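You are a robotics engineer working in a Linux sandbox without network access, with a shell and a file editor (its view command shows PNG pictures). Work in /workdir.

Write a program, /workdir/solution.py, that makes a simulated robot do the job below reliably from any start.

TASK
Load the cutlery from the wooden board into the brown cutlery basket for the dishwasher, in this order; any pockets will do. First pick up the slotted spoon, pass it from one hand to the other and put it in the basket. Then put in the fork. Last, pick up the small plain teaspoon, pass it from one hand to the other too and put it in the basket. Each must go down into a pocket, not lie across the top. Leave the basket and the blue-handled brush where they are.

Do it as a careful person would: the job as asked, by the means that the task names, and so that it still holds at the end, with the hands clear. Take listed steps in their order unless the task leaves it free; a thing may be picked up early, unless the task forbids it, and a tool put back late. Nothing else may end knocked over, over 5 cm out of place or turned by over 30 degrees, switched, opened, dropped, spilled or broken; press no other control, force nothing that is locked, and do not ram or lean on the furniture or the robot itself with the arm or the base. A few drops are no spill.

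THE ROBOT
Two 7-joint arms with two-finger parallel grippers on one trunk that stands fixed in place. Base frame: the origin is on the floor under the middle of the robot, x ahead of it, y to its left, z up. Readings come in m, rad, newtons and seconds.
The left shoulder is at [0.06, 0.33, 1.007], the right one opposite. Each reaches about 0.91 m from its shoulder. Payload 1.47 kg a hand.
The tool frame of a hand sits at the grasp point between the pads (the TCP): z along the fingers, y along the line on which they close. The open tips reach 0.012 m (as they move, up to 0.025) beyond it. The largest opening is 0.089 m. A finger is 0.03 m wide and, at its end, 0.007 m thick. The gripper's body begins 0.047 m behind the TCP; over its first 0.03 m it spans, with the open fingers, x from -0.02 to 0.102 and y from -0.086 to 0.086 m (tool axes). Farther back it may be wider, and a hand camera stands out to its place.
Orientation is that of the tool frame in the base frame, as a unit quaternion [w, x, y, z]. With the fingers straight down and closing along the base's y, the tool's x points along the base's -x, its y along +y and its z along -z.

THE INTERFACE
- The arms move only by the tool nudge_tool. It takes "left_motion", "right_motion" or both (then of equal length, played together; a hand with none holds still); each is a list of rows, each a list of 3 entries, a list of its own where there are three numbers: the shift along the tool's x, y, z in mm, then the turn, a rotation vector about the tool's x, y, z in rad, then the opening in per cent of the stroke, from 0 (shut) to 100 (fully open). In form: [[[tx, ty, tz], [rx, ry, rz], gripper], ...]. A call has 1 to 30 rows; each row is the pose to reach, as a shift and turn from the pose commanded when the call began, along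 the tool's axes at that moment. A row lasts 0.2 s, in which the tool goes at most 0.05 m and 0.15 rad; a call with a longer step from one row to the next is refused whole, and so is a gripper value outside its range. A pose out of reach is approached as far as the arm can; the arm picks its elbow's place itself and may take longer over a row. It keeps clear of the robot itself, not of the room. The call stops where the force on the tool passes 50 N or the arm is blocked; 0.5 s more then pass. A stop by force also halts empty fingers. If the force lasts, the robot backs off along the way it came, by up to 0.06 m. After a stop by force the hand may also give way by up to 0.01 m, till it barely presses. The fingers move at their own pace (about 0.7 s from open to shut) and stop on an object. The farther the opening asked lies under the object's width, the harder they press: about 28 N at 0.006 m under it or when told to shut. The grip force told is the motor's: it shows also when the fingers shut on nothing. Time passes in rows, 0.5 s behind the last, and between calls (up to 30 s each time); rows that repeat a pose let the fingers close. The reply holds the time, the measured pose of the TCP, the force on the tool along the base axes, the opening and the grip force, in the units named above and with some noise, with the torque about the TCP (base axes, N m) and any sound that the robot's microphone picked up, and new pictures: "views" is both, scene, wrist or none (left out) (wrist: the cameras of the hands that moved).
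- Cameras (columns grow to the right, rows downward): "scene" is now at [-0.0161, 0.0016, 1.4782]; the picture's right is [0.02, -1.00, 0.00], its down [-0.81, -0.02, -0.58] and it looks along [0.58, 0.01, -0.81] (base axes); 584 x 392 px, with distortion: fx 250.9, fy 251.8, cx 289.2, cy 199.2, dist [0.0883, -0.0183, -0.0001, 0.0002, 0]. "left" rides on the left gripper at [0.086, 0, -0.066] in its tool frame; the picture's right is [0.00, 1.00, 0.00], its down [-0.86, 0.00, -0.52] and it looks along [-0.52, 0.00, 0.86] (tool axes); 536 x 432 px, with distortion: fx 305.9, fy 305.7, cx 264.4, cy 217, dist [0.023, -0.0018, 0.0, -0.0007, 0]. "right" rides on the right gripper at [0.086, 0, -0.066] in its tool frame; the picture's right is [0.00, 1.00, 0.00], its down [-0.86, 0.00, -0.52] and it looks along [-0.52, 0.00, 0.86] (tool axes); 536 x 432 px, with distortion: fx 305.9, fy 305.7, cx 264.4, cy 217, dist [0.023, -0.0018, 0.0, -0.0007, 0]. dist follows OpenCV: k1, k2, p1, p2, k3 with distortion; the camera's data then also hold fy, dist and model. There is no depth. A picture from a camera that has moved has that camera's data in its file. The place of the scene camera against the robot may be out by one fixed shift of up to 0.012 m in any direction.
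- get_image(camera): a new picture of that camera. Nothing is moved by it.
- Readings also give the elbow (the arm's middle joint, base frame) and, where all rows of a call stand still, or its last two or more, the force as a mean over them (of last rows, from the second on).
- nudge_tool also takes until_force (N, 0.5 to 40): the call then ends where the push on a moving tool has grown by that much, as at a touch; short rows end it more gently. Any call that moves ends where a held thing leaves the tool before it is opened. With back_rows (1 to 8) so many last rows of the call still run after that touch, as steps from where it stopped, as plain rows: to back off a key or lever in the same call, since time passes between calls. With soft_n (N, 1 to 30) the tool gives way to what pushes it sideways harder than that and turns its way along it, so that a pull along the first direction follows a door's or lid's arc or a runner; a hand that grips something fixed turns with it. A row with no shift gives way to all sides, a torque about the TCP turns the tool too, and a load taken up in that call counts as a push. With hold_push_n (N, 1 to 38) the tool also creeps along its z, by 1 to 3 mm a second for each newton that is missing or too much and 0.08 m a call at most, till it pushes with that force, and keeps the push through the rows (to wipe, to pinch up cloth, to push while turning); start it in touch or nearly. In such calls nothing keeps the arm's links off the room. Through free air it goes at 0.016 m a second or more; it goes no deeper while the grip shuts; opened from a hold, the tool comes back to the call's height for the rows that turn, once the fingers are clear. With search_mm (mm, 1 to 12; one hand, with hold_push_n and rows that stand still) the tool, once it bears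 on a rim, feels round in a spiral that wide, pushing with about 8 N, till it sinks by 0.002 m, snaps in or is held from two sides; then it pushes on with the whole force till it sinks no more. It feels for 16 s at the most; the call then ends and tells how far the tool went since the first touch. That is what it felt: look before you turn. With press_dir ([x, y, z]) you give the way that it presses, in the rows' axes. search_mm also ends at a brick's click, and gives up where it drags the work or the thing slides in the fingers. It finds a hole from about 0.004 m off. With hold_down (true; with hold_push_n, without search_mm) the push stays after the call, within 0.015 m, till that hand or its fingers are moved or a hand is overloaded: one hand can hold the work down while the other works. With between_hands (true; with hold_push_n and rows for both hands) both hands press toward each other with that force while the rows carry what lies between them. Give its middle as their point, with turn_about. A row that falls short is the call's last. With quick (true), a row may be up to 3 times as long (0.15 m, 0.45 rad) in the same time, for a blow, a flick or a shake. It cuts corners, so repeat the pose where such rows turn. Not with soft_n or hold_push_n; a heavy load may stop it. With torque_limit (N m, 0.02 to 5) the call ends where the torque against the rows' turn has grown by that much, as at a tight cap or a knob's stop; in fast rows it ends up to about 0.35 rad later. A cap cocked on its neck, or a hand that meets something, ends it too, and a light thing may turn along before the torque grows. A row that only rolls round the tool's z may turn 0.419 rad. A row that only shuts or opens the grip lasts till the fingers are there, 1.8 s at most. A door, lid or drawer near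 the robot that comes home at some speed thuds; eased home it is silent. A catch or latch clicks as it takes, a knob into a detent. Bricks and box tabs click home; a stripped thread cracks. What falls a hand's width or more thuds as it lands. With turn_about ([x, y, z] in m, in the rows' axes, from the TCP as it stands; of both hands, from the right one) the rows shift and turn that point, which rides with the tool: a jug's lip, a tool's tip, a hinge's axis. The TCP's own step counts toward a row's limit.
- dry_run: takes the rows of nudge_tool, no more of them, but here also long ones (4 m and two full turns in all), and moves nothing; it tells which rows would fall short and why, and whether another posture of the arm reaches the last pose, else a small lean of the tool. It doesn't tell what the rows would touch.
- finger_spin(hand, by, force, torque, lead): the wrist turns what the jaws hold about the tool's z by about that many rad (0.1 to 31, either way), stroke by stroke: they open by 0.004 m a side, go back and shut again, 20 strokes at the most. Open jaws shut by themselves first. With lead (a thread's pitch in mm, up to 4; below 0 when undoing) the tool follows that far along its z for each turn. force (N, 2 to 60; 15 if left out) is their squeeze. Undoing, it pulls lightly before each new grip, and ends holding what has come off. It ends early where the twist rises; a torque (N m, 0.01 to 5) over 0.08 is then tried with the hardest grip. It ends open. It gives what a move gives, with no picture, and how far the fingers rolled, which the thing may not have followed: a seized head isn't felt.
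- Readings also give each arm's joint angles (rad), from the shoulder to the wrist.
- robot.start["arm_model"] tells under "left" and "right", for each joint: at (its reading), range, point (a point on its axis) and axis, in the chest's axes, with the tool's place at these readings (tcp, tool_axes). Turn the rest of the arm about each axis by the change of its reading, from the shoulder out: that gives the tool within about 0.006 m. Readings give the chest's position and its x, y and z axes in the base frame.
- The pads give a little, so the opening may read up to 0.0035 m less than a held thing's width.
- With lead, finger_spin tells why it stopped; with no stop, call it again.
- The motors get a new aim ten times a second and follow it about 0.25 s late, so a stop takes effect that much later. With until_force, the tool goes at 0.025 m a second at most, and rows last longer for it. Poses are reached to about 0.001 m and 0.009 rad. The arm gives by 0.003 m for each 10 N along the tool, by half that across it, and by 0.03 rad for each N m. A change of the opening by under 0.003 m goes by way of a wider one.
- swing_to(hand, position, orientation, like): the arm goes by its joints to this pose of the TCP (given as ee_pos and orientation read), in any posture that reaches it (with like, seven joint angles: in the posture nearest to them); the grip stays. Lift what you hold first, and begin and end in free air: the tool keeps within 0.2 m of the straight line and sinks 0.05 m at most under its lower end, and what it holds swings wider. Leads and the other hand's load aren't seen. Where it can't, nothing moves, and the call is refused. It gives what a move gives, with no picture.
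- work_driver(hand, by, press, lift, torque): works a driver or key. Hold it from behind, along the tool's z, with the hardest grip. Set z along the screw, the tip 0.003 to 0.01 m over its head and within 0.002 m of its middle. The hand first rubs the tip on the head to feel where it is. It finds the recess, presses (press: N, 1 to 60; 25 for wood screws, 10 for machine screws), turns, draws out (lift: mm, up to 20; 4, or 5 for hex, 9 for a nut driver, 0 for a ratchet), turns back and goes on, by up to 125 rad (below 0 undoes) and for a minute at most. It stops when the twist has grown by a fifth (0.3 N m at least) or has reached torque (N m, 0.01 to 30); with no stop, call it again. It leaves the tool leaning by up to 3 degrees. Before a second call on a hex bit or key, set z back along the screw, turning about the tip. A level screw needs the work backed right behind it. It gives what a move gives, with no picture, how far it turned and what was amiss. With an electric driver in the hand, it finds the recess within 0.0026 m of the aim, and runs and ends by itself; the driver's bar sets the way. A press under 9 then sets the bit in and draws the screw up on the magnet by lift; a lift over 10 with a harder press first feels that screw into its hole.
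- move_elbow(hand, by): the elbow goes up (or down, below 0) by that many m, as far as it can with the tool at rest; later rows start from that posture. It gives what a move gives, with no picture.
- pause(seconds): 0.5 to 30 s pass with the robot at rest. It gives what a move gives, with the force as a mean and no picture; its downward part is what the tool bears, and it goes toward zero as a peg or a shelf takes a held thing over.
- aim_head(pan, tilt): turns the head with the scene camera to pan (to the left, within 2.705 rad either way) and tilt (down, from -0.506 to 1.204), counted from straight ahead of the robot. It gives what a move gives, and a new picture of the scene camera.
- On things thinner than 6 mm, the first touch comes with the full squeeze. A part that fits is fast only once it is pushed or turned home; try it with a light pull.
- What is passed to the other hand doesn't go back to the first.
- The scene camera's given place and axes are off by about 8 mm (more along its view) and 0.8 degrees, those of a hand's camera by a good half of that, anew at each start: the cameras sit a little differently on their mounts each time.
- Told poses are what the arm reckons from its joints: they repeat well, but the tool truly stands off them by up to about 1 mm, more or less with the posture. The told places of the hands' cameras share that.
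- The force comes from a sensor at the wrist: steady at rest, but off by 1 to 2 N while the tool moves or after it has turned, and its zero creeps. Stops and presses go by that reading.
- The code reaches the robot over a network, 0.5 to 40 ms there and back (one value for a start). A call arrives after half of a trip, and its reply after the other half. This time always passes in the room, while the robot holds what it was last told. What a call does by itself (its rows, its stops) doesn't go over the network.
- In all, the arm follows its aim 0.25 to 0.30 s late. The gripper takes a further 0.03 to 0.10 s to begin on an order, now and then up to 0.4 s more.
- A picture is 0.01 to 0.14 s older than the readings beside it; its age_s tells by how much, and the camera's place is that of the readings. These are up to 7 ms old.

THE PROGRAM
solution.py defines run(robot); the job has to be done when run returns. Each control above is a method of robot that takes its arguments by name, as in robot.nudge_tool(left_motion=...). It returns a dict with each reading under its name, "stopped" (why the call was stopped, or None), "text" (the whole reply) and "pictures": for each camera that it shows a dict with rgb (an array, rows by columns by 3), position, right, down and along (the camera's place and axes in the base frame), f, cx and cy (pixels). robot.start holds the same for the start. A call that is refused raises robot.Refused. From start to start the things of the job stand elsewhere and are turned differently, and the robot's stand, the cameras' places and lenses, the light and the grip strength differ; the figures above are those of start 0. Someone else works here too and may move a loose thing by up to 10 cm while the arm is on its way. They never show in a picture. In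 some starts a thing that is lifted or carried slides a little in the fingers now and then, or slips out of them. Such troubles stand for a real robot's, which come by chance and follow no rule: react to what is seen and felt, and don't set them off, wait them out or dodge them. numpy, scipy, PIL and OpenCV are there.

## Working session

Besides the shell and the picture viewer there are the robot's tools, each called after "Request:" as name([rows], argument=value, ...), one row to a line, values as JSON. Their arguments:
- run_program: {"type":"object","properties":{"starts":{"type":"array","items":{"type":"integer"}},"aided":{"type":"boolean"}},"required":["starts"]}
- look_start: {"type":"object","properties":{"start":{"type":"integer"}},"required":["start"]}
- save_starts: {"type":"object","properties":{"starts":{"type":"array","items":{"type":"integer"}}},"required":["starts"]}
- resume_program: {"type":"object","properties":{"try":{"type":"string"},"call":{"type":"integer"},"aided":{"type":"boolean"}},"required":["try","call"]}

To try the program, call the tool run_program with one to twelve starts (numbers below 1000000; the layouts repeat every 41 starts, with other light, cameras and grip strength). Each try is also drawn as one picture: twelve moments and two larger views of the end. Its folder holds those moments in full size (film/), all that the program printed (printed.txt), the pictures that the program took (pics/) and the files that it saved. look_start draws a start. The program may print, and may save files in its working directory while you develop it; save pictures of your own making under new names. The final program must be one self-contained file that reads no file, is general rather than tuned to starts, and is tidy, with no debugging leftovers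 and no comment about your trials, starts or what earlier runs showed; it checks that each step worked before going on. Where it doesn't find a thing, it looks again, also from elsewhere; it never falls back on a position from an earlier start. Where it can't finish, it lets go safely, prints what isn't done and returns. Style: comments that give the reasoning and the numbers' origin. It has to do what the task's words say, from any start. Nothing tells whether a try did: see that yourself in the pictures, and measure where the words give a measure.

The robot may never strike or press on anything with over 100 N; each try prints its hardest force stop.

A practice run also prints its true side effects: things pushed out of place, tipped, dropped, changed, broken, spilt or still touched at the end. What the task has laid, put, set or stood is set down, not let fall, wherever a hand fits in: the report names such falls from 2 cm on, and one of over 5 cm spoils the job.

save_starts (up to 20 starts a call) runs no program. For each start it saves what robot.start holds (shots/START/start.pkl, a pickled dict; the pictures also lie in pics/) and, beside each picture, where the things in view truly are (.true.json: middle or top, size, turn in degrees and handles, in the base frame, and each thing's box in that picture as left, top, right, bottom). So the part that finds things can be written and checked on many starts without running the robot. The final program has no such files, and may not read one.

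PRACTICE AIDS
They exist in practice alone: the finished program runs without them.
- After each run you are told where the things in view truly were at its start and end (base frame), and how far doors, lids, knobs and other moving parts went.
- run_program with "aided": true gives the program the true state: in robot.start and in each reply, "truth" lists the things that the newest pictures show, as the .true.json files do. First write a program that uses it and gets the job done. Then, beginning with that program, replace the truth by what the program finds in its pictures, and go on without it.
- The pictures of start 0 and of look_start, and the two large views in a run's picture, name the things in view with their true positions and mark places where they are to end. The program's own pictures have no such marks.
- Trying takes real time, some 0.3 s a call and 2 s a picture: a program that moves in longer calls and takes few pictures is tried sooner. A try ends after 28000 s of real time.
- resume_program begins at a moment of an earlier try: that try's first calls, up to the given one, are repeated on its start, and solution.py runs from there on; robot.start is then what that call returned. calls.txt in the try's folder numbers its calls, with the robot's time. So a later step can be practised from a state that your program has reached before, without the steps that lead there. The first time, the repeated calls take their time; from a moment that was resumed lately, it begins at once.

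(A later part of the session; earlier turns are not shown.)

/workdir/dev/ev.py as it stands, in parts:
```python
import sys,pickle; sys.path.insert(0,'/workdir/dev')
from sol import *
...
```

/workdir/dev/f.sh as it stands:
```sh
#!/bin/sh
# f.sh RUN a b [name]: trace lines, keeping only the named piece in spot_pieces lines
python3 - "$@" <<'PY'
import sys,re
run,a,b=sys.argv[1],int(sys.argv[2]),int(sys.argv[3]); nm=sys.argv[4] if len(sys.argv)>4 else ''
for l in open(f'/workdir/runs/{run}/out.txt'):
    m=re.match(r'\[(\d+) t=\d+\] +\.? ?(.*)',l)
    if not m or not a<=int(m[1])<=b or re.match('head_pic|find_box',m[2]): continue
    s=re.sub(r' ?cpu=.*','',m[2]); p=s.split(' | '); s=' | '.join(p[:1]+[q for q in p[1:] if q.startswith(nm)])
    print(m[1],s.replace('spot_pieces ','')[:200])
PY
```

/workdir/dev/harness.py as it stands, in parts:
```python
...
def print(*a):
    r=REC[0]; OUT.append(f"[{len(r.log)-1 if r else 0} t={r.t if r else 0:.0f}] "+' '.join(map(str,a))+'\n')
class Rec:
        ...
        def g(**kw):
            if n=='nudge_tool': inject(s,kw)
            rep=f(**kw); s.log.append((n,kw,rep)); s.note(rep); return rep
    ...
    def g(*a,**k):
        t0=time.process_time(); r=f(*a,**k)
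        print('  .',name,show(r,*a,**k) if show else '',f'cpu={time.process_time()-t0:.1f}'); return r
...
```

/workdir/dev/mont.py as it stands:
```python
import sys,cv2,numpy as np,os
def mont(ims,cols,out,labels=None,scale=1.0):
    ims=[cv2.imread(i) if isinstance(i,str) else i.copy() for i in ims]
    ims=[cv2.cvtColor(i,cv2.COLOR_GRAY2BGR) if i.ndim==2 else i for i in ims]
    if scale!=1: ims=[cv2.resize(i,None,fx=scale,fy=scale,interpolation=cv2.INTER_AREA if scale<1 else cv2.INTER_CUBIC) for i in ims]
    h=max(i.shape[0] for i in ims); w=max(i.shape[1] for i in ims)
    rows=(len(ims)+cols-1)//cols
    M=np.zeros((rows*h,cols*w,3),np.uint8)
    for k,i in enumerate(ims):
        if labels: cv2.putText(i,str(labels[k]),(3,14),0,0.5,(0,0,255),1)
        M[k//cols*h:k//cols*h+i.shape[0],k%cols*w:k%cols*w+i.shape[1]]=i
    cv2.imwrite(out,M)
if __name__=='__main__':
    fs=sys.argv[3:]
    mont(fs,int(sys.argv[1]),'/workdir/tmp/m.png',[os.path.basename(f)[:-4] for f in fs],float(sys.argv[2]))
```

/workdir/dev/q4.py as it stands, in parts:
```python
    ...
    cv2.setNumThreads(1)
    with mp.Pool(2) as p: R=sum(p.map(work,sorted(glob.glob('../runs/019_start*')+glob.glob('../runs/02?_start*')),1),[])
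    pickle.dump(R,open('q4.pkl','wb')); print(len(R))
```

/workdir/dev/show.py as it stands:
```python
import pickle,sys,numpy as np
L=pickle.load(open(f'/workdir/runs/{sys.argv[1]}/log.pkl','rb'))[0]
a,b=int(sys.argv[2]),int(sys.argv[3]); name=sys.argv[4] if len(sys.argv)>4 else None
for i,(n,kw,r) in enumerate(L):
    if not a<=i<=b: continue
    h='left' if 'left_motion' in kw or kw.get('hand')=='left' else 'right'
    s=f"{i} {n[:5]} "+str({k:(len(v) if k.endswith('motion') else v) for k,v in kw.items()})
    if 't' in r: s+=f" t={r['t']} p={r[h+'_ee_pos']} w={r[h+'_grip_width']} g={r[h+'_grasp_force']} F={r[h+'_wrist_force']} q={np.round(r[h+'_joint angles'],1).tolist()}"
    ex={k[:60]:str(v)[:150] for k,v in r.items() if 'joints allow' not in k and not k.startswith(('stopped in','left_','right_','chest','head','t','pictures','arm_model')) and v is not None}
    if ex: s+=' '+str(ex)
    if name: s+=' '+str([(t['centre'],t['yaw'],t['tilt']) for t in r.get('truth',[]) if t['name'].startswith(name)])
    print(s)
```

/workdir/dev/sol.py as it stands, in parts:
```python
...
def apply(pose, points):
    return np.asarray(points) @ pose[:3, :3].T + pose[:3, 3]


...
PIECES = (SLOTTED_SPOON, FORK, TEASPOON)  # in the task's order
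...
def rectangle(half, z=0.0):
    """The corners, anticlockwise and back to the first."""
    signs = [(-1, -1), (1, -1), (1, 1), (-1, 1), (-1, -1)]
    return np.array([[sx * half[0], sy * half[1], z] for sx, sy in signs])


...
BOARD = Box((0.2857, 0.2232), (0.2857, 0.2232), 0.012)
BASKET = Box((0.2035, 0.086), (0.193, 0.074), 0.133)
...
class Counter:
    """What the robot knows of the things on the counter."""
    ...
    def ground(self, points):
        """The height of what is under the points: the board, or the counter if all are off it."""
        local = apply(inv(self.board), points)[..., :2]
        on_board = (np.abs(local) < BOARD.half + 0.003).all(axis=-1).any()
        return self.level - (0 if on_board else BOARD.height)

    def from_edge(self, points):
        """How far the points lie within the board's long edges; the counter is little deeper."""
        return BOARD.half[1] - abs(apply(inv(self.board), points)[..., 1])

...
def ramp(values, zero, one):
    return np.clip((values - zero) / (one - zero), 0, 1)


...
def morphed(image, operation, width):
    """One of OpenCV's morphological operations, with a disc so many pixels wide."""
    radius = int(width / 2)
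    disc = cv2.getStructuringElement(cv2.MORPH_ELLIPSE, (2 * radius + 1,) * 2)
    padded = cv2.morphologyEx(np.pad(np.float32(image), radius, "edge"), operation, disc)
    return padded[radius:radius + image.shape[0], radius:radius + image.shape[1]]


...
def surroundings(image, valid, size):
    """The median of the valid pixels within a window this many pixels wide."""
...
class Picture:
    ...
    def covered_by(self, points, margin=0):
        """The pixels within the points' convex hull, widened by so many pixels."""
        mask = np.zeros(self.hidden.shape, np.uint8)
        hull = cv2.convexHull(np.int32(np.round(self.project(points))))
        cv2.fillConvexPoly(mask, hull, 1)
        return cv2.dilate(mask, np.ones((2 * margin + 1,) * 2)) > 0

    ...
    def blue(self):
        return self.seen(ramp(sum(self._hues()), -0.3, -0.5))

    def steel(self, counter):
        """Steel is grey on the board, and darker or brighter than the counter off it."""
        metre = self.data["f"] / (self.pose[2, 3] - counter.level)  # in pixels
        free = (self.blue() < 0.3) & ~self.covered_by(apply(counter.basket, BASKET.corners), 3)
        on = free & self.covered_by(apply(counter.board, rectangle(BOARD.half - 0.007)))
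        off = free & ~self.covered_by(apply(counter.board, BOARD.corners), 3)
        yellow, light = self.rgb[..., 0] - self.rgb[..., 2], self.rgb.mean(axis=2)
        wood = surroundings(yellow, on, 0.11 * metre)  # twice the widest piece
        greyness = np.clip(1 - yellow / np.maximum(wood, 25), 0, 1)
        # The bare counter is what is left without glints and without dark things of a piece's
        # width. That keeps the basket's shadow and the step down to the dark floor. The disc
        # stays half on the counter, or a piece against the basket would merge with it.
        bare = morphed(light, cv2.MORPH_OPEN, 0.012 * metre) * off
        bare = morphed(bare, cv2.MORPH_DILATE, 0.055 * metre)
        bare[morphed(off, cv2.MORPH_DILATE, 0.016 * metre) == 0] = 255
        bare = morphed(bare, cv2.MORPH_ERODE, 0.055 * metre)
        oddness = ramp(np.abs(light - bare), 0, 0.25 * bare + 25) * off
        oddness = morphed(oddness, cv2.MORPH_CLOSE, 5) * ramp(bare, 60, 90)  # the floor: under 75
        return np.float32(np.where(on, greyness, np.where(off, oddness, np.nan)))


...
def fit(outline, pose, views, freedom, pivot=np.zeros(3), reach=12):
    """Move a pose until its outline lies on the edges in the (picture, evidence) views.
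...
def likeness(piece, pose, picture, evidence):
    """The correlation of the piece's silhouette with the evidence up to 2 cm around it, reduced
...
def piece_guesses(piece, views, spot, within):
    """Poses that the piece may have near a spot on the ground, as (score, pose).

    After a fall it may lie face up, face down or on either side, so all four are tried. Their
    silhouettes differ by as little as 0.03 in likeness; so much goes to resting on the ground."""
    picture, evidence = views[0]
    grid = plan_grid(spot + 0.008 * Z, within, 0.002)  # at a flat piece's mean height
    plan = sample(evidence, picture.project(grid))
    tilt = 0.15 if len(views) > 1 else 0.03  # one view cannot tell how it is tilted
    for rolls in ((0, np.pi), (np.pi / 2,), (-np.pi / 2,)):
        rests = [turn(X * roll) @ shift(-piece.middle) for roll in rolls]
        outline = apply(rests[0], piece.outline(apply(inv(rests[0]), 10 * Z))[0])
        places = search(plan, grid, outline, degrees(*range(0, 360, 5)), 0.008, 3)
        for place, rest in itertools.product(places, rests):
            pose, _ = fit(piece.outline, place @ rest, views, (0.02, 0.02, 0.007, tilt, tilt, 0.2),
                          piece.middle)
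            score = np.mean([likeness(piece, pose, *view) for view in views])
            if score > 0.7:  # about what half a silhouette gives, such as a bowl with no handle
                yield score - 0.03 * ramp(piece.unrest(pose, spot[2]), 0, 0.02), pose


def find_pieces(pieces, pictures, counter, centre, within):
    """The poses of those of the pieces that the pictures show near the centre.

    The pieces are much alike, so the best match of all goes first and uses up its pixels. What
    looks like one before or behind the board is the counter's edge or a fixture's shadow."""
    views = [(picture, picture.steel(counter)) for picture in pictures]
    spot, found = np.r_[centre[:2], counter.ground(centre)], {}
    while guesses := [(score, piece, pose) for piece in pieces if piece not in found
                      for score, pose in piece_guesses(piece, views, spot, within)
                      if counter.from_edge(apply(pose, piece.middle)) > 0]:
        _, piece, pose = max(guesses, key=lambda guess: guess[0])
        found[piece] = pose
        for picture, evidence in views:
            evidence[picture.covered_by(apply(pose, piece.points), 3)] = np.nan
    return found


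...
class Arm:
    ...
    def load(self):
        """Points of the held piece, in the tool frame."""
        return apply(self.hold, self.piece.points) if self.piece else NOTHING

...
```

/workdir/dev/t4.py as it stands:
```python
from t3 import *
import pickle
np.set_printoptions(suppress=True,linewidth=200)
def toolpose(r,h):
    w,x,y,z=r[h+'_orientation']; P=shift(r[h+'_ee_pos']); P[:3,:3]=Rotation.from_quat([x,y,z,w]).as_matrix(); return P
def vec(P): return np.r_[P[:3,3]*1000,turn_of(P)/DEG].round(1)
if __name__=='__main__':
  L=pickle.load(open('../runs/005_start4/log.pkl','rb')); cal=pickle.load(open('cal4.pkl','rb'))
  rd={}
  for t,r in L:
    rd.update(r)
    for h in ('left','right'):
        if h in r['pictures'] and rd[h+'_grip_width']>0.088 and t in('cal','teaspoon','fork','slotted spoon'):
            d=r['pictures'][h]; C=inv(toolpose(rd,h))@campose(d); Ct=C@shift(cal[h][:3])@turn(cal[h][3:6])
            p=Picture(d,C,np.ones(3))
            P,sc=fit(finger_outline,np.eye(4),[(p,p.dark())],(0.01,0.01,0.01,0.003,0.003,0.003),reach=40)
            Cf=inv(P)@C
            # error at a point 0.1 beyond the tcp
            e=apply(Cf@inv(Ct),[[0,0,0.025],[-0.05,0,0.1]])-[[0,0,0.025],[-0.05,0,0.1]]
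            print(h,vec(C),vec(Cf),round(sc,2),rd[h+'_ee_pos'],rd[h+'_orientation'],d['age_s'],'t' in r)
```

View /workdir/tmp/m.png

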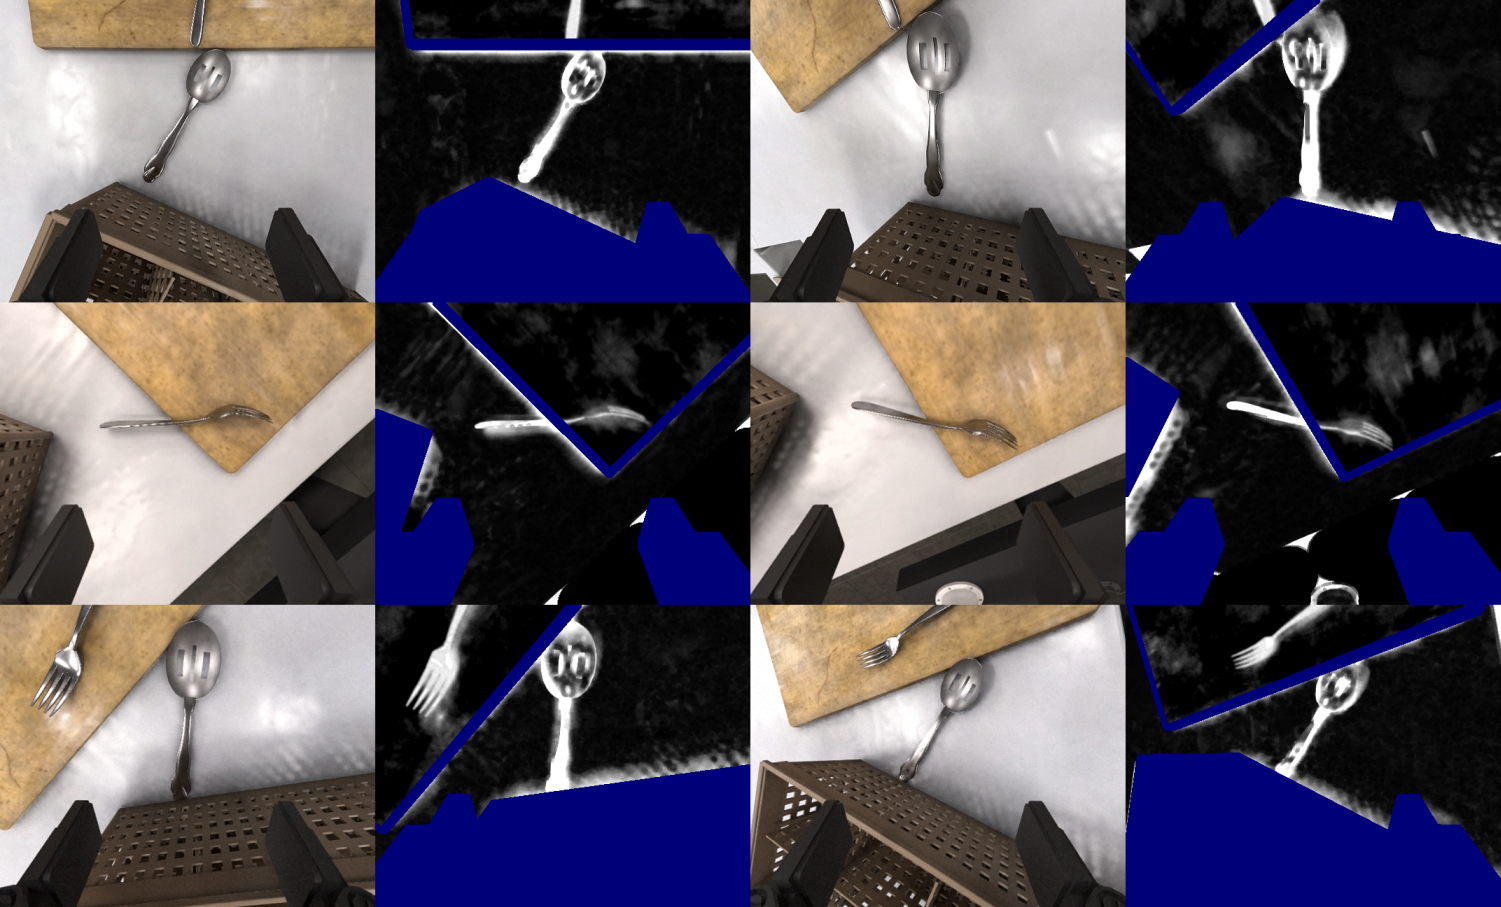

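```bash
cd /workdir; cat dev/o1.py; cat dev/q6.py; nproc; ls runs | wc -l; ls runs | cut -c1-3 | sort | uniq -c | tr '\n' ' '
```

```text
from t4 import *
import glob,sys,os
from mont import mont
BY={p.name:p for p in PIECES}
def mkpic(e):
    p=Picture(e[0],e[1],e[3]); p.hidden=e[2]; return p
def cases(pats=('01[4-9]','0[2-9]?')):
    for pat in pats:
      for d in sorted(glob.glob(f'../runs/{pat}_start*')):
        try: L,N=pickle.load(open(d+'/log.pkl','rb'))
        except Exception: continue
        for n in N:
            if n[0]=='pieces': yield d[8:],n
if __name__=='__main__':
    out=[]
    for d,n in cases():
        _,call,pics,board,basket,centre,within,names,T=n
        for nm in names:
            t=T.get(nm)
            if t and 0.86<t['centre'][2]<0.9 and Counter(board,basket).ground(np.array(t['centre']))<board[2,3]-0.005 and np.abs(np.array(t['centre'])-centre)[:2].max()<within-0.05:
                out.append((d,n,nm))
    pickle.dump(out,open('off.pkl','wb'))
    import itertools
    for k,g in itertools.groupby(enumerate(out),key=lambda e:(e[1][0],e[1][2],tuple(e[1][1][8][e[1][2]]['centre']))): print(k,[f"{i}:{e[1][1]}/{len(e[1][2])}" for i,e in g])
from o1 import *
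import multiprocessing as mp
R0=pickle.load(open('q4.pkl','rb')); K={(r[0],r[1],r[3]) for r in R0}
def work(d):
    L,N=pickle.load(open('../runs/'+d+'/log.pkl','rb')); out=[]
    for n in N:
        if n[0]!='pieces': continue
        _,call,pics,board,basket,centre,within,names,T=n
        pcs=[p for p in PIECES if (d,call,p.name) in K]
        if not pcs: continue
        c=Counter(board,basket); P=[mkpic(e) for e in pics]; views=[(p,p.steel(c)) for p in P]
        cen=np.r_[centre[:2],c.ground(centre)]
        for pc in pcs:
            seen=[]
            for s,_,pose in sorted(piece_guesses(pc,views,cen,within),key=lambda g:-g[0]):
                m=apply(pose,pc.middle)
                if any(norm(m-q)<0.06 for q in seen): continue
                seen.append(m)
                near=min(((norm(m[:2]-T[k]['centre'][:2]),k) for k in BY if k in T and 0.8<T[k]['centre'][2]<0.915),default=(9,''))
                kind='real' if near[0]<0.03 and near[1]==pc.name else 'other' if near[0]<0.12 else 'phantom'
                lk=lambda t:np.mean([likeness(pc,pose@shift(t*pc.length*X),*v) for v in views])
                out.append(dict(d=d,call=call,nv=len(pics),pc=pc.name,s=s,m=m,pose=pose,kind=kind,on=c.ground(m)==c.level,l0=lk(0),sh={t:(lk(t),lk(-t)) for t in(0.25,0.35,0.5,0.7)},ag=np.mean([agreement(pc.outline,pose,*v) for v in views])))
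    return out
if __name__=='__main__':
    cv2.setNumThreads(1)
    with mp.Pool(2) as p: R=sum(p.map(work,sorted({k[0] for k in K}),1),[])
    pickle.dump(R,open('q6.pkl','wb')); print(len(R))
2
151
      1 002       1 003       1 004       1 005       2 006       8 007       2 008      10 009       1 010       4 011       1 012       1 013       6 014       1 015       8 016       1 017       6 018       8 019       1 020       2 021       8 022      10 023      10 024      10 025      11 026       1 027       2 028      12 029      12 030       1 031       8 032 
```

```bash
cd /workdir/dev; cat > w1.py <<'E'
import sys,pickle,glob,os; sys.path.insert(0,'/workdir/dev')
os.environ['OMP_NUM_THREADS']='1'; os.environ['OPENBLAS_NUM_THREADS']='1'
import multiprocessing as mp
src=open('/workdir/dev/sol.py').read().replace('if score > 0.7:','if score > 0.45:')
exec(src)
BY={p.name:p for p in PIECES}
def mkpic(e):
    p=Picture(e[0],e[1],e[3]); p.hidden=e[2]; return p
def work(d):
    try: L,N=pickle.load(open(d+'/log.pkl','rb'))
    except Exception: return []
    out=[]
    for n in N:
        if n[0]!='pieces' or len(n)!=9: continue
        _,call,pics,board,basket,centre,within,names,T=n
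        c=Counter(board,basket)
        loc=abs(apply(inv(board),centre)[:2])
        if len(pics)==2 and (loc<BOARD.half-0.05).all(): continue
        if len(pics)==1 and (within<0.3 or call<30) and hash((d,call))%6: continue
        P=[mkpic(e) for e in pics]; views=[(p,p.steel(c)) for p in P]
        cen=np.r_[centre[:2],c.ground(centre)]; G=[]
        for pc in PIECES:
            seen=[]
            for s,pose in sorted(piece_guesses(pc,views,cen,within),key=lambda g:-g[0]):
                m=apply(pose,pc.middle)
                if any(norm(m-q)<0.06 for q in seen) or c.from_edge(m)<0: continue
                seen.append(m)
                if (abs(apply(inv(board),m)[:2])<BOARD.half-0.05).all(): continue
                near=min(((norm(m[:2]-T[k]['centre'][:2]),k) for k in BY if k in T and 0.8<T[k]['centre'][2]<0.915),default=(9,''))
                kind='real' if near[0]<0.02 and near[1]==pc.name else 'other' if near[0]<0.12 else 'phantom'
                if kind!='other': G.append((pc.name,kind,s,pose))
        if G: out.append((d[8:],call,pics,board,basket,G))
    return out
if __name__=='__main__':
    cv2.setNumThreads(1)
    with mp.Pool(2) as p: R=sum(p.map(work,sorted(glob.glob('../runs/019_start*')+glob.glob('../runs/0[23]?_start*')),1),[])
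    pickle.dump(R,open('w1.pkl','wb')); print(len(R))
    for nv in(1,2):
        for kind in('real','phantom'):
            v=[g[2] for r in R if len(r[2])==nv for g in r[5] if g[1]==kind]; print(nv,kind,len(v),np.percentile(v,[0,5,10,25,50,75,90,95,99,100]).round(2))
E
time python3 w1.py
```

```text
Still running in the background as job /tmp/bash_jobs.1000/787173818171 (pid 8877).
```

```bash
cd /workdir; sh dev/f.sh 032_start3 25 70; python3 dev/show.py 032_start3 60 66 | cut -c1-220
```

```text
26 measure_basket 
26 views 1 | teas [621, -361, 887] yaw 0 pitch 0 roll 0 err [1, -2, 0] 0 tilt 0 | fork [641, -100, 888] yaw -7 pitch -0 roll 0 err [0, -1, -2] -1 tilt 0 | slot [587, -247, 887] yaw 154 pitch -0 roll -0 e
26 survey board [641, -349, 879] yaw 89.9 basket [584, 100, 1000] yaw 168.5 TRUE [([0.585, 0.101, 0.934], 79.0), ([0.64, -0.349, 0.874], -90.0)]
34 views 2 | teas [620, -359, 891] yaw -0 pitch -0 roll -0 err [0, 0, 4] -0 tilt 0 | slot [587, -245, 887] yaw 153 pitch -1 roll -0 err [0, -1, -3] 0 tilt 0 | fork [640, -100, 889] yaw -6 pitch -0 roll -
40 views 2 | slot [587, -245, 886] yaw 153 pitch -1 roll 2 err [0, -1, -4] 0 tilt 0 | teas [621, -360, 891] yaw -0 pitch -0 roll 1 err [1, -1, 4] -0 tilt 0
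43 touch right hit=True left [0, 1, 11] w=27.6
44 take right slotted spoon w=10.8 at [586, -244, 906]
45 GAP none
48 touch right hit=True left [0, 0, 13] w=10.8
50 lay_down 
50 choose_grip left place 0.106 side/lean/cant [180.0, 25.0, 0.0] play 0.018
59 views 2 | slot [642, -230, 886] yaw 140 pitch -1 roll 0 err [1, -1, -4] -0 tilt 0 | teas [621, -362, 888] yaw -1 pitch 0 roll 2 err [1, -3, 1] -1 tilt 0 | fork [641, -100, 888] yaw -6 pitch 0 roll 1 e
62 still_lies True
63 touch left hit=False left [-1, 0, 1] w=26.9
64 touch left hit=True left [0, 0, 12] w=26.9
65 take left slotted spoon w=9.7 at [632, -222, 910]
66 lift at [632, -221, 937] F=[-0.1, -0.3, -1.5]
66 slotted spoon: found no way to lay it down
66 slotted spoon: found no way to lay it down
66 slotted spoon: found no way to lay it down
66 slotted spoon: found no way to lay it down
66 slotted spoon: found no way to lay it down
66 slotted spoon: found no way to lay it down
66 withdrawing: found no way to lay it down
66 withdrawing: found no way to lay it down
66 withdrawing: found no way to lay it down
66 withdrawing: found no way to lay it down
66 withdrawing: found no way to lay it down
66 withdrawing: found no way to lay it down
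66 Not done: loading the slotted spoon, the fork, the teaspoon
66 END cpu 26
60 dry_r {'left_motion': 6} {'every row is in reach': ''}
61 nudge {'left_motion': 6} t=106.7 p=[0.621, -0.2125, 0.9401] w=0.0269 g=0.0 F=[0.3, -0.3, -0.9] q=[0.6, 0.9, 0.3, 1.0, -0.4, 0.9, 0.2]
62 get_i {'camera': 'left'}
63 nudge {'left_motion': 5, 'until_force': 3} t=108.8 p=[0.629, -0.2186, 0.9202] w=0.0269 g=0.1 F=[0.3, 0.1, 0.2] q=[0.6, 1.0, 0.3, 0.9, -0.4, 0.9, 0.2]
64 nudge {'left_motion': 8, 'until_force': 3} t=110.7 p=[0.632, -0.2217, 0.9097] w=0.0269 g=0.3 F=[0.0, -0.4, 0.7] q=[0.6, 1.0, 0.3, 0.9, -0.4, 0.9, 0.2] {'stopped': "stopped in row 7 (left hand): the force on the tool c
65 nudge {'left_motion': 5} t=112.4 p=[0.6319, -0.2219, 0.9099] w=0.0097 g=28.3 F=[0.1, 0.1, 0.1] q=[0.6, 1.0, 0.3, 0.9, -0.4, 0.9, 0.2]
66 nudge {'left_motion': 1} t=113.2 p=[0.6318, -0.2212, 0.937] w=0.008 g=1.4 F=[-0.1, -0.3, -1.5] q=[0.6, 1.0, 0.3, 0.8, -0.4, 0.9, 0.2]
```

View /workdir/runs/032_start3/film.png

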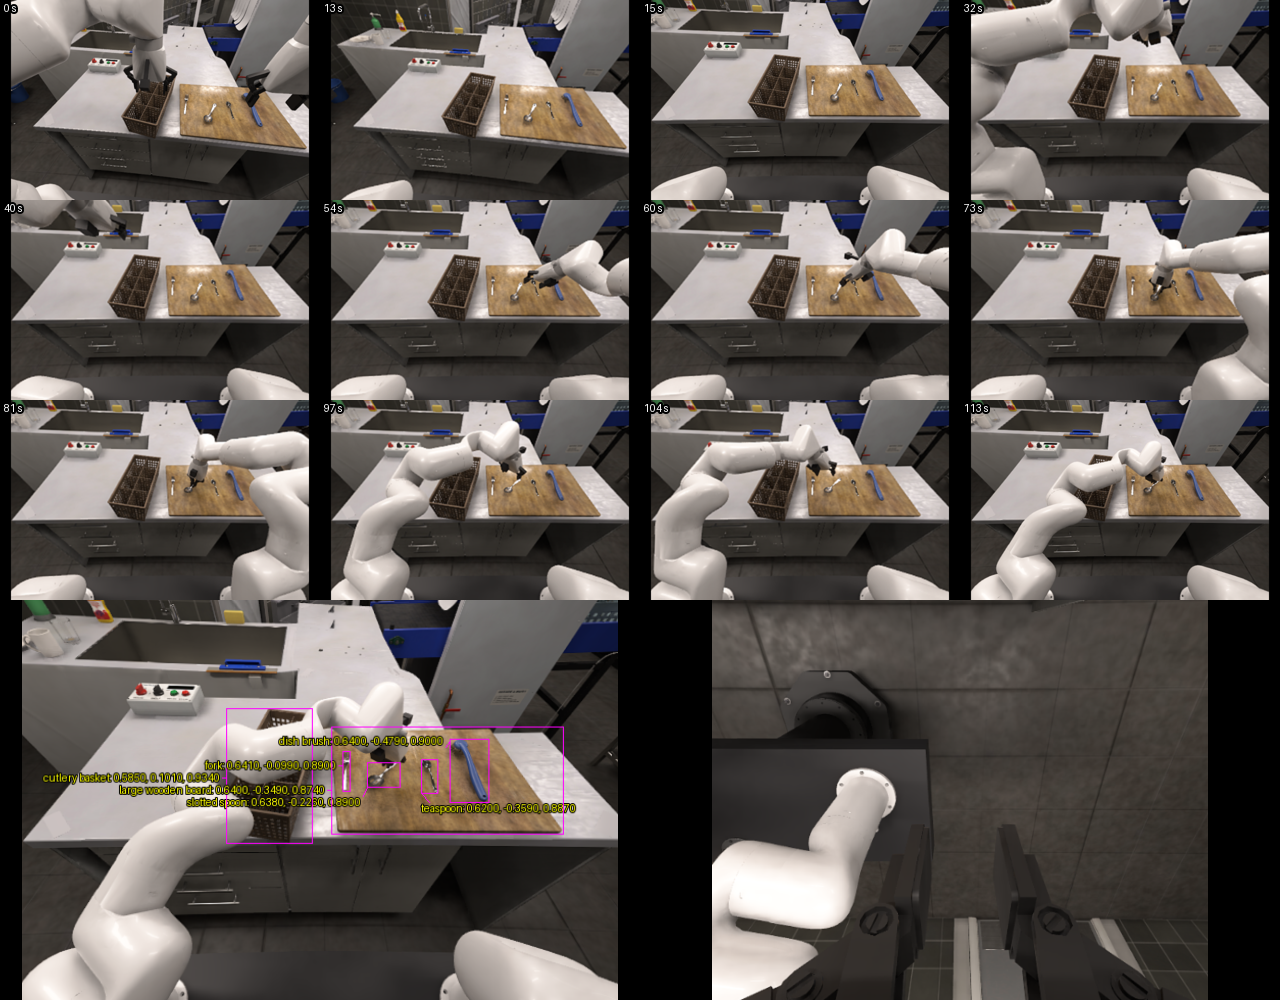

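```bash
cd /workdir/dev; cat r2.py; echo ------; cat t4.py | head -60; ls ../shots | wc -l; cat /tmp/bash_jobs.1000/787173818171/stdout
```

```text
from o1 import *
PAIRS=[p for p in pickle.load(open('pairs.pkl','rb')) if p[3]<0.006]
def plan(n,basket):
    p=mkpic(n[2]); g=plan_grid(np.zeros(3),0.26,0.001)[120:-120]
    return np.log(sample(np.float32(p.seen(p.rgb.mean(axis=2))),p.project(apply(basket,g-0.03*Z)))+15)
ims=[];lab=[]
for d,a,b,*_ in PAIRS[int(sys.argv[1]):][:8]:
    A,B=plan(a,a[3]),plan(b,a[3]); B-=np.nanmedian(B-A)
    k=np.ones((3,3)); e=np.maximum(B-cv2.dilate(A,k),cv2.erode(A,k)-B)
    ims+=[np.uint8(np.clip(np.nan_to_num(np.exp(B))*1.6,0,255)),np.uint8(np.clip(np.nan_to_num(e)/0.4,0,1)*255)]; lab+=[d+str(list(b[4].items())[-1:]),'']
mont(ims,4,'../tmp/m.png',lab,0.75)
------
from t3 import *
import pickle
np.set_printoptions(suppress=True,linewidth=200)
def toolpose(r,h):
    w,x,y,z=r[h+'_orientation']; P=shift(r[h+'_ee_pos']); P[:3,:3]=Rotation.from_quat([x,y,z,w]).as_matrix(); return P
def vec(P): return np.r_[P[:3,3]*1000,turn_of(P)/DEG].round(1)
if __name__=='__main__':
  L=pickle.load(open('../runs/005_start4/log.pkl','rb')); cal=pickle.load(open('cal4.pkl','rb'))
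  rd={}
  for t,r in L:
    rd.update(r)
    for h in ('left','right'):
        if h in r['pictures'] and rd[h+'_grip_width']>0.088 and t in('cal','teaspoon','fork','slotted spoon'):
            d=r['pictures'][h]; C=inv(toolpose(rd,h))@campose(d); Ct=C@shift(cal[h][:3])@turn(cal[h][3:6])
            p=Picture(d,C,np.ones(3))
            P,sc=fit(finger_outline,np.eye(4),[(p,p.dark())],(0.01,0.01,0.01,0.003,0.003,0.003),reach=40)
            Cf=inv(P)@C
            # error at a point 0.1 beyond the tcp
            e=apply(Cf@inv(Ct),[[0,0,0.025],[-0.05,0,0.1]])-[[0,0,0.025],[-0.05,0,0.1]]
            print(h,vec(C),vec(Cf),round(sc,2),rd[h+'_ee_pos'],rd[h+'_orientation'],d['age_s'],'t' in r)
20
```

```bash
cd /workdir/dev; cat p2.py; echo -----; cat p1.py; echo ----; cat j1.py | head -40; ls ../runs | grep -c .; ls ../runs/026_start30; head -c 1500 ../runs/026_start30/calls.txt
```

```text
from p1 import *
def seq(i):
    j,T=world(i); c=j.counter; s=f"{i:2d} yaw{T['cutlery basket']['yaw']%180:4.0f} "; es=[]
    for p in PIECES:
        t=T[p.name]
        if p.to_pass: arm=j.taker; outs=[next(lowerings(arm,p,inv(taking_pose(p,sd)),0.003,c)) for sd in(1,)]; g=''
        else:
            c.lying[p]=lie(p,t['centre'][:2],t['yaw']*DEG); arm,gr,ok=j.choose_grip(p); pose,w,_=pinch(p,c,gr)
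            outs=[next(lowerings(arm,p,inv(pose)@c.lying.pop(p),w,c))]; g=f"{arm.side[0]}{gr.place}{'' if ok else ' NO'} "
        cost,k,path=outs[0]; c.loaded[p]=k; q=apply(c.basket,POCKETS[k]); e=from_edge(c,q); es.append(e)
        s+=f"| {g}pk{k} c{cost:.1f} edge{e*100*np.sign(c.board[0,3]-q[0]):4.0f} "
    return s,es
if __name__=='__main__':
    from multiprocessing import Pool
    with Pool(2) as P: R=P.map(seq,range(20))
    print('\n'.join(r[0] for r in R)); print(np.mean([r[1] for r in R],0),np.min([r[1] for r in R],0))
-----
from j1 import *
def world(i):
    s,T=start(i)
    rb=types.SimpleNamespace(start=s,get_image=lambda camera:s)
    j=Job(rb)
    B=shift([*T['large wooden board']['centre'][:2],0.88])@turn(Z*np.pi/2); K=shift([*T['cutlery basket']['centre'][:2],1.001])@turn(Z*(T['cutlery basket']['yaw']+90)*DEG)
    j.counter=c=Counter(B,K)
    b=T.get('dish brush',{'centre':[B[0,3],B[1,3]-0.13]})['centre']
    c.brush=np.array([(b[0]+x,b[1]+y,0.92) for x in np.arange(-0.12,0.12,0.006) for y in(-0.012,-0.006,0,0.006,0.012)])
    return j,T
def lie(p,xy,yaw,roll=0):
    P=turn(Z*yaw)@turn(X*roll)
    if roll: P=turn(Z*yaw)@turn(-Y*{'fork':0.1,'teaspoon':0.11,'slotted spoon':0.095}[p.name])@turn(X*roll)
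    P=shift([*xy,0])@P@shift(-p.middle); P[2,3]+=0.881-apply(P,p.points)[:,2].min(); return P
def describe(j,p):
    c=j.counter; t0=time.time()
    try: arm,g,ok=j.choose_grip(p)
    except Setback as e: return str(e)
    t=time.time()-t0; pose,w,bite=pinch(p,c,g); s=f"{arm.side[0]} {g.place} {np.round(np.array(g[1:4])/DEG).astype(int)} bite {bite*1000:.0f} cpu {t:.0f}"
    if not ok:
        if j.laid_down: return s+' STUCK'
        arm.piece,arm.hold=p,inv(pose)@c.lying.pop(p); arm.readings[arm.side+'_grip_width']=w; t0=time.time()
        cost,P=next(rests(arm,[j.taker],c,FULL_LEAN*(p in j.passed))); c.lying[p]=P@arm.hold; j.laid_down=p; arm.piece=None
        return f"{g.place} REST {cost:.1f} {np.round(apply(c.lying[p],p.middle)[:2],2)} {yaw_of(c.lying[p][:,0])/DEG:.0f} cpu {t:.0f}+{time.time()-t0:.0f} -> "+describe(j,p)
    if not j.awaits_passing(p):
      for cost,k,path in itertools.islice(lowerings(arm,p,inv(pose)@c.lying[p],w,c),1):
        pts=apply(path[3]@inv(pose)@c.lying[p],p.points); d=unit(pts[1]-pts[-2])
        s+=f" low {cost:.1f} short {(pts[:,2].min()+POCKET_DEPTH)*1000:.0f} tilt {np.arccos(abs(d[2]))/DEG:.0f} tool {np.arccos(-path[3][2,2])/DEG:.0f}"
    return s
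if __name__=='__main__':
    rng=np.random.default_rng(int(sys.argv[2])); p=PIECES[int(sys.argv[1])]
    for i in range(0,20):
        j,T=world(i); c=j.counter; j.passed={q for q in PIECES if q.to_pass}
        ks=np.argsort(norm(apply(c.basket,POCKETS)-c.board[:3,3],axis=1)+rng.random(8)*0.3)
        c.loaded={q:int(k) for q,k in zip(PIECES[:PIECES.index(p)],ks)}
        xy=[min(c.board[0,3],0.6)+rng.normal()*0.05,c.basket[1,3]-0.33+rng.normal()*0.05]; yaw=rng.uniform(-180,180); roll=np.pi*(rng.random()<0.4)
        c.lying[p]=lie(p,xy,yaw*DEG,roll)
        print(i,np.round(xy,2),round(yaw),'dn' if roll else 'up',describe(j,p),flush=True)
----
from t4 import *
import sys,types
def load(run):
    L,N=pickle.load(open(f'../runs/{run}/log.pkl','rb'))
    rb=types.SimpleNamespace(start=L[0][2],get_image=lambda camera:L[0][2])
    return L,N,{h:Arm(rb,h,dict(L[0][2])) for h in('left','right')}
if __name__=='__main__':
  L,N,A=load(sys.argv[1]); h=sys.argv[2]; a,b=int(sys.argv[3]),int(sys.argv[4])
  for i,(n,kw,r) in enumerate(L):
    if a<=i<=b and (len(kw.get(h+'_motion',[]))>5 or kw.get('hand')==h) and 't' in r:
        P=toolpose(r,h); e,w,bend,roll=A[h].posture(P)[:4]
        print(i,n[:5],len(kw.get(h+'_motion',[])),np.round(P[:3,3],2),'z',np.round(P[:3,2],1),'q',np.round(r[h+'_joint angles'],1),'de',np.round(r[h+'_elbow']-e,2),round(bend,1),round(roll,1))
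151
calls.txt
film
film.png
pics
printed.txt
solution.py
1 0.0 s get_image
2 0.1 s get_image
3 0.2 s dry_run
4 6.5 s nudge_tool
5 6.6 s dry_run
6 12.9 s nudge_tool
7 14.2 s aim_head
8 14.7 s dry_run
9 17.9 s nudge_tool
10 17.9 s get_image
11 18.0 s dry_run
12 20.9 s nudge_tool
13 20.9 s get_image
14 21.1 s dry_run
15 24.2 s nudge_tool
16 24.3 s dry_run
17 28.8 s nudge_tool
18 28.8 s get_image
19 28.9 s dry_run
20 31.7 s nudge_tool
21 31.7 s get_image
22 31.9 s dry_run
23 36.0 s nudge_tool
24 36.0 s get_image
25 39.1 s dry_run
26 41.9 s nudge_tool
27 41.9 s dry_run
28 46.0 s nudge_tool
29 46.0 s get_image
30 46.1 s dry_run
31 47.9 s nudge_tool
32 47.9 s get_image
33 51.0 s dry_run
34 53.5 s nudge_tool
35 53.5 s get_image
36 55.6 s nudge_tool
37 57.3 s nudge_tool
38 59.3 s nudge_tool
39 60.1 s nudge_tool
40 60.3 s dry_run
41 64.2 s nudge_tool
42 64.3 s dry_run
43 69.0 s nudge_tool
44 72.1 s nudge_tool
45 74.0 s nudge_tool
46 75.2 s nudge_tool
47 76.1 s nudge_tool
48 76.3 s dry_run
49 81.7 s nudge_tool
50 81.7 s dry_run
51 84.5 s nudge_tool
52 84.6 s dry_run
53 87.9 s nudge_tool
54 87.9 s get_image
55 93.7 s nudge_tool
56 97.2 s nudge_tool
57 98.3 s nudge_tool
58 99.2 s nudge_tool
59 99.3 s dry_run
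60 102.0 s nudge_tool
61 102.0 s get_image
62 106.1 s dry_run
63 109.6 s nudge_tool
64 109.6 s get_image
65 109.7 s dry_run
66 111.5 s nudge_tool
67 111.5 s get_image
68 113.2 s dry_run
69 115.7 s nudge_tool
70 115.7 s get_image
71 118.0 s nudge_tool
72 119.6 s nudge_tool
73 121.1 s nudge_tool
74 121.9 s nudge_tool
75 122.2 s dry_run
76 127
```

```bash
cat /tmp/bash_jobs.1000/787173818171/std{out,err}; cd /workdir/dev; grep -n "def start" -A10 *.py | head -30
```

```text
667
1 real 168 [0.44 0.53 0.71 0.8  0.88 0.92 0.94 0.96 0.97 0.97]
1 phantom 805 [0.42 0.45 0.45 0.48 0.55 0.62 0.68 0.71 0.75 0.82]
2 real 259 [0.54 0.65 0.69 0.75 0.83 0.88 0.93 0.94 0.95 0.96]
2 phantom 99 [0.43 0.45 0.45 0.48 0.52 0.57 0.63 0.65 0.71 0.72]

real	18m56.872s
user	36m43.543s
sys	0m7.759s
data.py:2:def start(i):
data.py-3-    T={}
data.py-4-    for c in ['scene','left','right']:
data.py-5-        for t in json.load(open(f'/workdir/shots/{i}/pics/000_{c}.true.json'))['things']: T[t['name']]=t
data.py-6-    c=T['teaspoon']['centre']; T.setdefault('large wooden board',{'centre':[c[0]+0.02,c[1]+0.01,0.874],'yaw':-90})
data.py-7-    return pickle.load(open(f'/workdir/shots/{i}/start.pkl','rb')),T
```

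Request:
save_starts(starts=[20,21,22,23,24,25,26,27,28,29,30,31,32,33,34,35,36,37,38,39])

```text
shots/20: start.pkl, pics/000_scene.true.json, pics/000_right.true.json, pics/000_left.true.json
shots/21: start.pkl, pics/000_scene.true.json, pics/000_right.true.json, pics/000_left.true.json
shots/22: start.pkl, pics/000_scene.true.json, pics/000_right.true.json, pics/000_left.true.json
shots/23: start.pkl, pics/000_scene.true.json, pics/000_right.true.json, pics/000_left.true.json
shots/24: start.pkl, pics/000_scene.true.json, pics/000_right.true.json, pics/000_left.true.json
shots/25: start.pkl, pics/000_scene.true.json, pics/000_right.true.json, pics/000_left.true.json
shots/26: start.pkl, pics/000_scene.true.json, pics/000_right.true.json, pics/000_left.true.json
shots/27: start.pkl, pics/000_scene.true.json, pics/000_right.true.json, pics/000_left.true.json
shots/28: start.pkl, pics/000_scene.true.json, pics/000_right.true.json, pics/000_left.true.json
shots/29: start.pkl, pics/000_scene.true.json, pics/000_right.true.json, pics/000_left.true.json
shots/30: start.pkl, pics/000_scene.true.json, pics/000_right.true.json, pics/000_left.true.json
shots/31: start.pkl, pics/000_scene.true.json, pics/000_right.true.json, pics/000_left.true.json
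shots/32: start.pkl, pics/000_scene.true.json, pics/000_right.true.json, pics/000_left.true.json
shots/33: start.pkl, pics/000_scene.true.json, pics/000_right.true.json, pics/000_left.true.json
shots/34: start.pkl, pics/000_scene.true.json, pics/000_right.true.json, pics/000_left.true.json
shots/35: start.pkl, pics/000_scene.true.json, pics/000_right.true.json, pics/000_left.true.json
shots/36: start.pkl, pics/000_scene.true.json, pics/000_right.true.json, pics/000_left.true.json
shots/37: start.pkl, pics/000_scene.true.json, pics/000_right.true.json, pics/000_left.true.json
shots/38: start.pkl, pics/000_scene.true.json, pics/000_right.true.json, pics/000_left.true.json
shots/39: start.pkl, pics/000_scene.true.json, pics/000_right.true.json, pics/000_left.true.json
```

```bash
cd /workdir/dev; cat > w2.py <<'E'
import sys,pickle,glob,os; sys.path.insert(0,'/workdir/dev')
os.environ['OMP_NUM_THREADS']='1'; os.environ['OPENBLAS_NUM_THREADS']='1'
import multiprocessing as mp
from sol import *
from scipy.ndimage import binary_fill_holes
BY={p.name:p for p in PIECES}
def mkpic(e):
    p=Picture(e[0],e[1],e[3]); p.hidden=e[2]; return p
def variants(self,counter):
    metre = self.data["f"] / (self.pose[2, 3] - counter.level)
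    free = (self.blue() < 0.3) & ~self.covered_by(apply(counter.basket, BASKET.corners), 3)
    on = free & self.covered_by(apply(counter.board, rectangle(BOARD.half - 0.007)))
    off = free & ~self.covered_by(apply(counter.board, BOARD.corners), 3)
    yellow, light = self.rgb[..., 0] - self.rgb[..., 2], self.rgb.mean(axis=2)
    wood = surroundings(yellow, on, 0.11 * metre)
    greyness = np.clip(1 - yellow / np.maximum(wood, 25), 0, 1)
    bare = morphed(light, cv2.MORPH_OPEN, 0.012 * metre) * off
    bare = morphed(bare, cv2.MORPH_DILATE, 0.055 * metre)
    bare[morphed(off, cv2.MORPH_DILATE, 0.016 * metre) == 0] = 255
    bare = morphed(bare, cv2.MORPH_ERODE, 0.055 * metre)
    raw = ramp(np.abs(light - bare), 0, 0.25 * bare + 25) * off
    raw2 = ramp(np.abs(light - bare), 0.1*bare, 0.3 * bare + 25) * off
    fl=ramp(bare,60,90)
    off2 = off & ~self.covered_by(apply(counter.board, BOARD.corners), int(2+0.005*metre)) & ~self.covered_by(apply(counter.basket, BASKET.corners[4:]), int(2+0.008*metre))
    def E(o,g=greyness,off=off): return np.float32(np.where(on,g,np.where(off,o*fl,np.nan)))
    C=lambda o,w:morphed(o,cv2.MORPH_CLOSE,max(5,w*metre))
    g2=ramp(greyness,0.05,0.7)
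    V={'A':E(C(raw,0)),'c12':E(C(raw,0.012)),'c18':E(C(raw,0.018)),'c12g':E(C(raw,0.012),g2),'c12go':E(C(raw*off2,0.012),g2,off2),
       'r12go':E(C(raw2*off2,0.012),g2,off2),'r18go':E(C(raw2*off2,0.018),g2,off2),'r18g':E(C(raw2,0.018),g2)}
    return V
R=pickle.load(open('w1.pkl','rb'))
def work(i):
    d,call,pics,board,basket,G=R[i]
    G=[g for g in G if g[1]=='real' or g[2]>0.58]
    if not G: return []
    c=Counter(board,basket); P=[mkpic(e) for e in pics]; V=[variants(p,c) for p in P]; out=[]
    for name,kind,s,pose in G:
        pc=BY[name]; r={}
        for k in V[0]:
            views=[(p,v[k]) for p,v in zip(P,V)]; t=0.05 if len(P)>1 else 0.01
            q,_=fit(pc.outline,pose,views,(0.01,0.01,0.003,t,t,0.1),pc.middle,5)
            r[k]=np.mean([likeness(pc,q,*v) for v in views])
        out.append((d,call,len(P),name,kind,s,r,apply(pose,pc.middle)))
    return out
if __name__=='__main__':
    cv2.setNumThreads(1)
    with mp.Pool(2) as p: O=sum(p.map(work,range(len(R)),4),[])
    pickle.dump(O,open('w2.pkl','wb'))
    for nv in(1,2):
        for k in O[0][6]:
            a,b=([o[6][k] for o in O if o[2]==nv and o[4]==kind] for kind in('real','phantom'))
            print(nv,f'{k:6}','real',np.percentile(a,[0,2,5,10,25,50]).round(2),'phantom top',np.sort(b)[::-1][[0,1,2,4,8,16]].round(2),len(b))
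E
time python3 w2.py
```

```text
1 A      real [0.43 0.54 0.54 0.71 0.81 0.89] phantom top [0.83 0.82 0.81 0.78 0.77 0.75] 301
1 c12    real [0.45 0.54 0.56 0.72 0.86 0.89] phantom top [0.82 0.82 0.81 0.78 0.77 0.75] 301
1 c18    real [0.44 0.54 0.56 0.71 0.86 0.9 ] phantom top [0.84 0.82 0.8  0.78 0.77 0.75] 301
1 c12g   real [0.45 0.54 0.56 0.71 0.86 0.9 ] phantom top [0.82 0.82 0.81 0.78 0.77 0.75] 301
1 c12go  real [0.   0.39 0.47 0.61 0.84 0.91] phantom top [0.84 0.82 0.81 0.78 0.75 0.74] 301
1 r12go  real [0.   0.14 0.45 0.6  0.84 0.92] phantom top [0.84 0.83 0.8  0.78 0.75 0.72] 301
1 r18go  real [0.   0.38 0.46 0.6  0.85 0.92] phantom top [0.84 0.83 0.8  0.78 0.75 0.73] 301
1 r18g   real [0.43 0.53 0.55 0.72 0.87 0.92] phantom top [0.83 0.81 0.8  0.79 0.76 0.74] 301
2 A      real [0.55 0.61 0.66 0.71 0.76 0.84] phantom top [0.72 0.72 0.69 0.68 0.65 0.6 ] 19
2 c12    real [0.54 0.67 0.7  0.75 0.82 0.86] phantom top [0.73 0.71 0.7  0.68 0.65 0.6 ] 19
2 c18    real [0.54 0.65 0.68 0.74 0.82 0.86] phantom top [0.72 0.72 0.7  0.68 0.64 0.59] 19
2 c12g   real [0.56 0.69 0.73 0.77 0.82 0.86] phantom top [0.73 0.71 0.7  0.68 0.64 0.6 ] 19
2 c12go  real [0.25 0.6  0.75 0.8  0.83 0.88] phantom top [0.48 0.47 0.47 0.43 0.37 0.  ] 19
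2 r12go  real [0.25 0.61 0.75 0.8  0.84 0.9 ] phantom top [0.45 0.44 0.44 0.42 0.33 0.  ] 19
2 r18go  real [0.25 0.61 0.8  0.83 0.86 0.91] phantom top [0.45 0.44 0.44 0.4  0.33 0.  ] 19
2 r18g   real [0.57 0.72 0.77 0.81 0.85 0.89] phantom top [0.72 0.7  0.69 0.67 0.64 0.47] 19
real	2m18.797s
user	4m22.700s
sys	0m5.461s
```

```bash
cd /workdir/dev; cat > w3.py <<'E'
import sys,pickle,glob,os; sys.path.insert(0,'/workdir/dev')
os.environ['OMP_NUM_THREADS']='1'; os.environ['OPENBLAS_NUM_THREADS']='1'
import multiprocessing as mp, numpy as np, cv2, zlib
src=open('/workdir/dev/sol.py').read()
def var(w,g):
    s=src
    if w:
        a='ramp(np.abs(light - bare), 0, 0.25 * bare + 25)'; b='cv2.MORPH_CLOSE, 5) * ramp(bare'; assert a in s and b in s
        s=s.replace(a,'ramp(np.abs(light - bare), 0.1*bare, 0.3 * bare + 25)').replace(b,f'cv2.MORPH_CLOSE, {w}*metre) * ramp(bare')
    if g:
        a='np.clip(1 - yellow / np.maximum(wood, 25), 0, 1)'; assert a in s
        s=s.replace(a,'ramp(yellow / np.maximum(wood, 25), 0.95, 0.3)')
    G={}; exec(s,G); return G
VS={'A':var(0,0),'r12':var(0.012,0),'r16g':var(0.016,1)}
def work(d):
    try: L,N=pickle.load(open(d+'/log.pkl','rb'))
    except Exception: return []
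    out=[]
    for n in N:
        if n[0]!='pieces' or len(n)!=9 or len(n[2])!=2: continue
        _,call,pics,board,basket,centre,within,names,T=n
        near=[k for k in names if k in T and np.linalg.norm(np.array(T[k]['centre'])-centre)<0.03]
        if not near: continue
        off=not (abs((np.linalg.inv(board)@np.r_[centre,1])[:2])<[0.235,0.17]).all()
        t=T[near[0]]; h=zlib.crc32(f'{d}{call}'.encode())
        if h%(2 if off else 3 if t['tilt']>20 else 8): continue
        r={}
        for k,G in VS.items():
            P=[]
            for e in pics: p=G['Picture'](e[0],e[1],e[3]); p.hidden=e[2]; P.append(p)
            pcs=[p for p in G['PIECES'] if p.name in names]
            f={p.name:G['apply'](q,[p.middle,p.middle+[1,0,0],p.middle+[0,0,1]]) for p,q in G['find_pieces'](pcs,P,G['Counter'](board,basket),centre,0.08).items()}.get(near[0])
            r[k]=None if f is None else (f[0]-t['centre'],f[1]-f[0],f[2]-f[0])
        out.append((d[8:],call,near[0],off,t,r))
    return out
if __name__=='__main__':
    cv2.setNumThreads(1)
    with mp.Pool(2) as p: R=sum(p.map(work,sorted(glob.glob('../runs/019_start*')+glob.glob('../runs/0[23]?_start*')),1),[])
    pickle.dump(R,open('w3.pkl','wb')); print(len(R))
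E
sed -i "s/centre,0.08)/centre,0.13)/" w3.py; time python3 w3.py
```

```text
183
real	9m8.196s
user	17m6.129s
sys	0m7.291s
```

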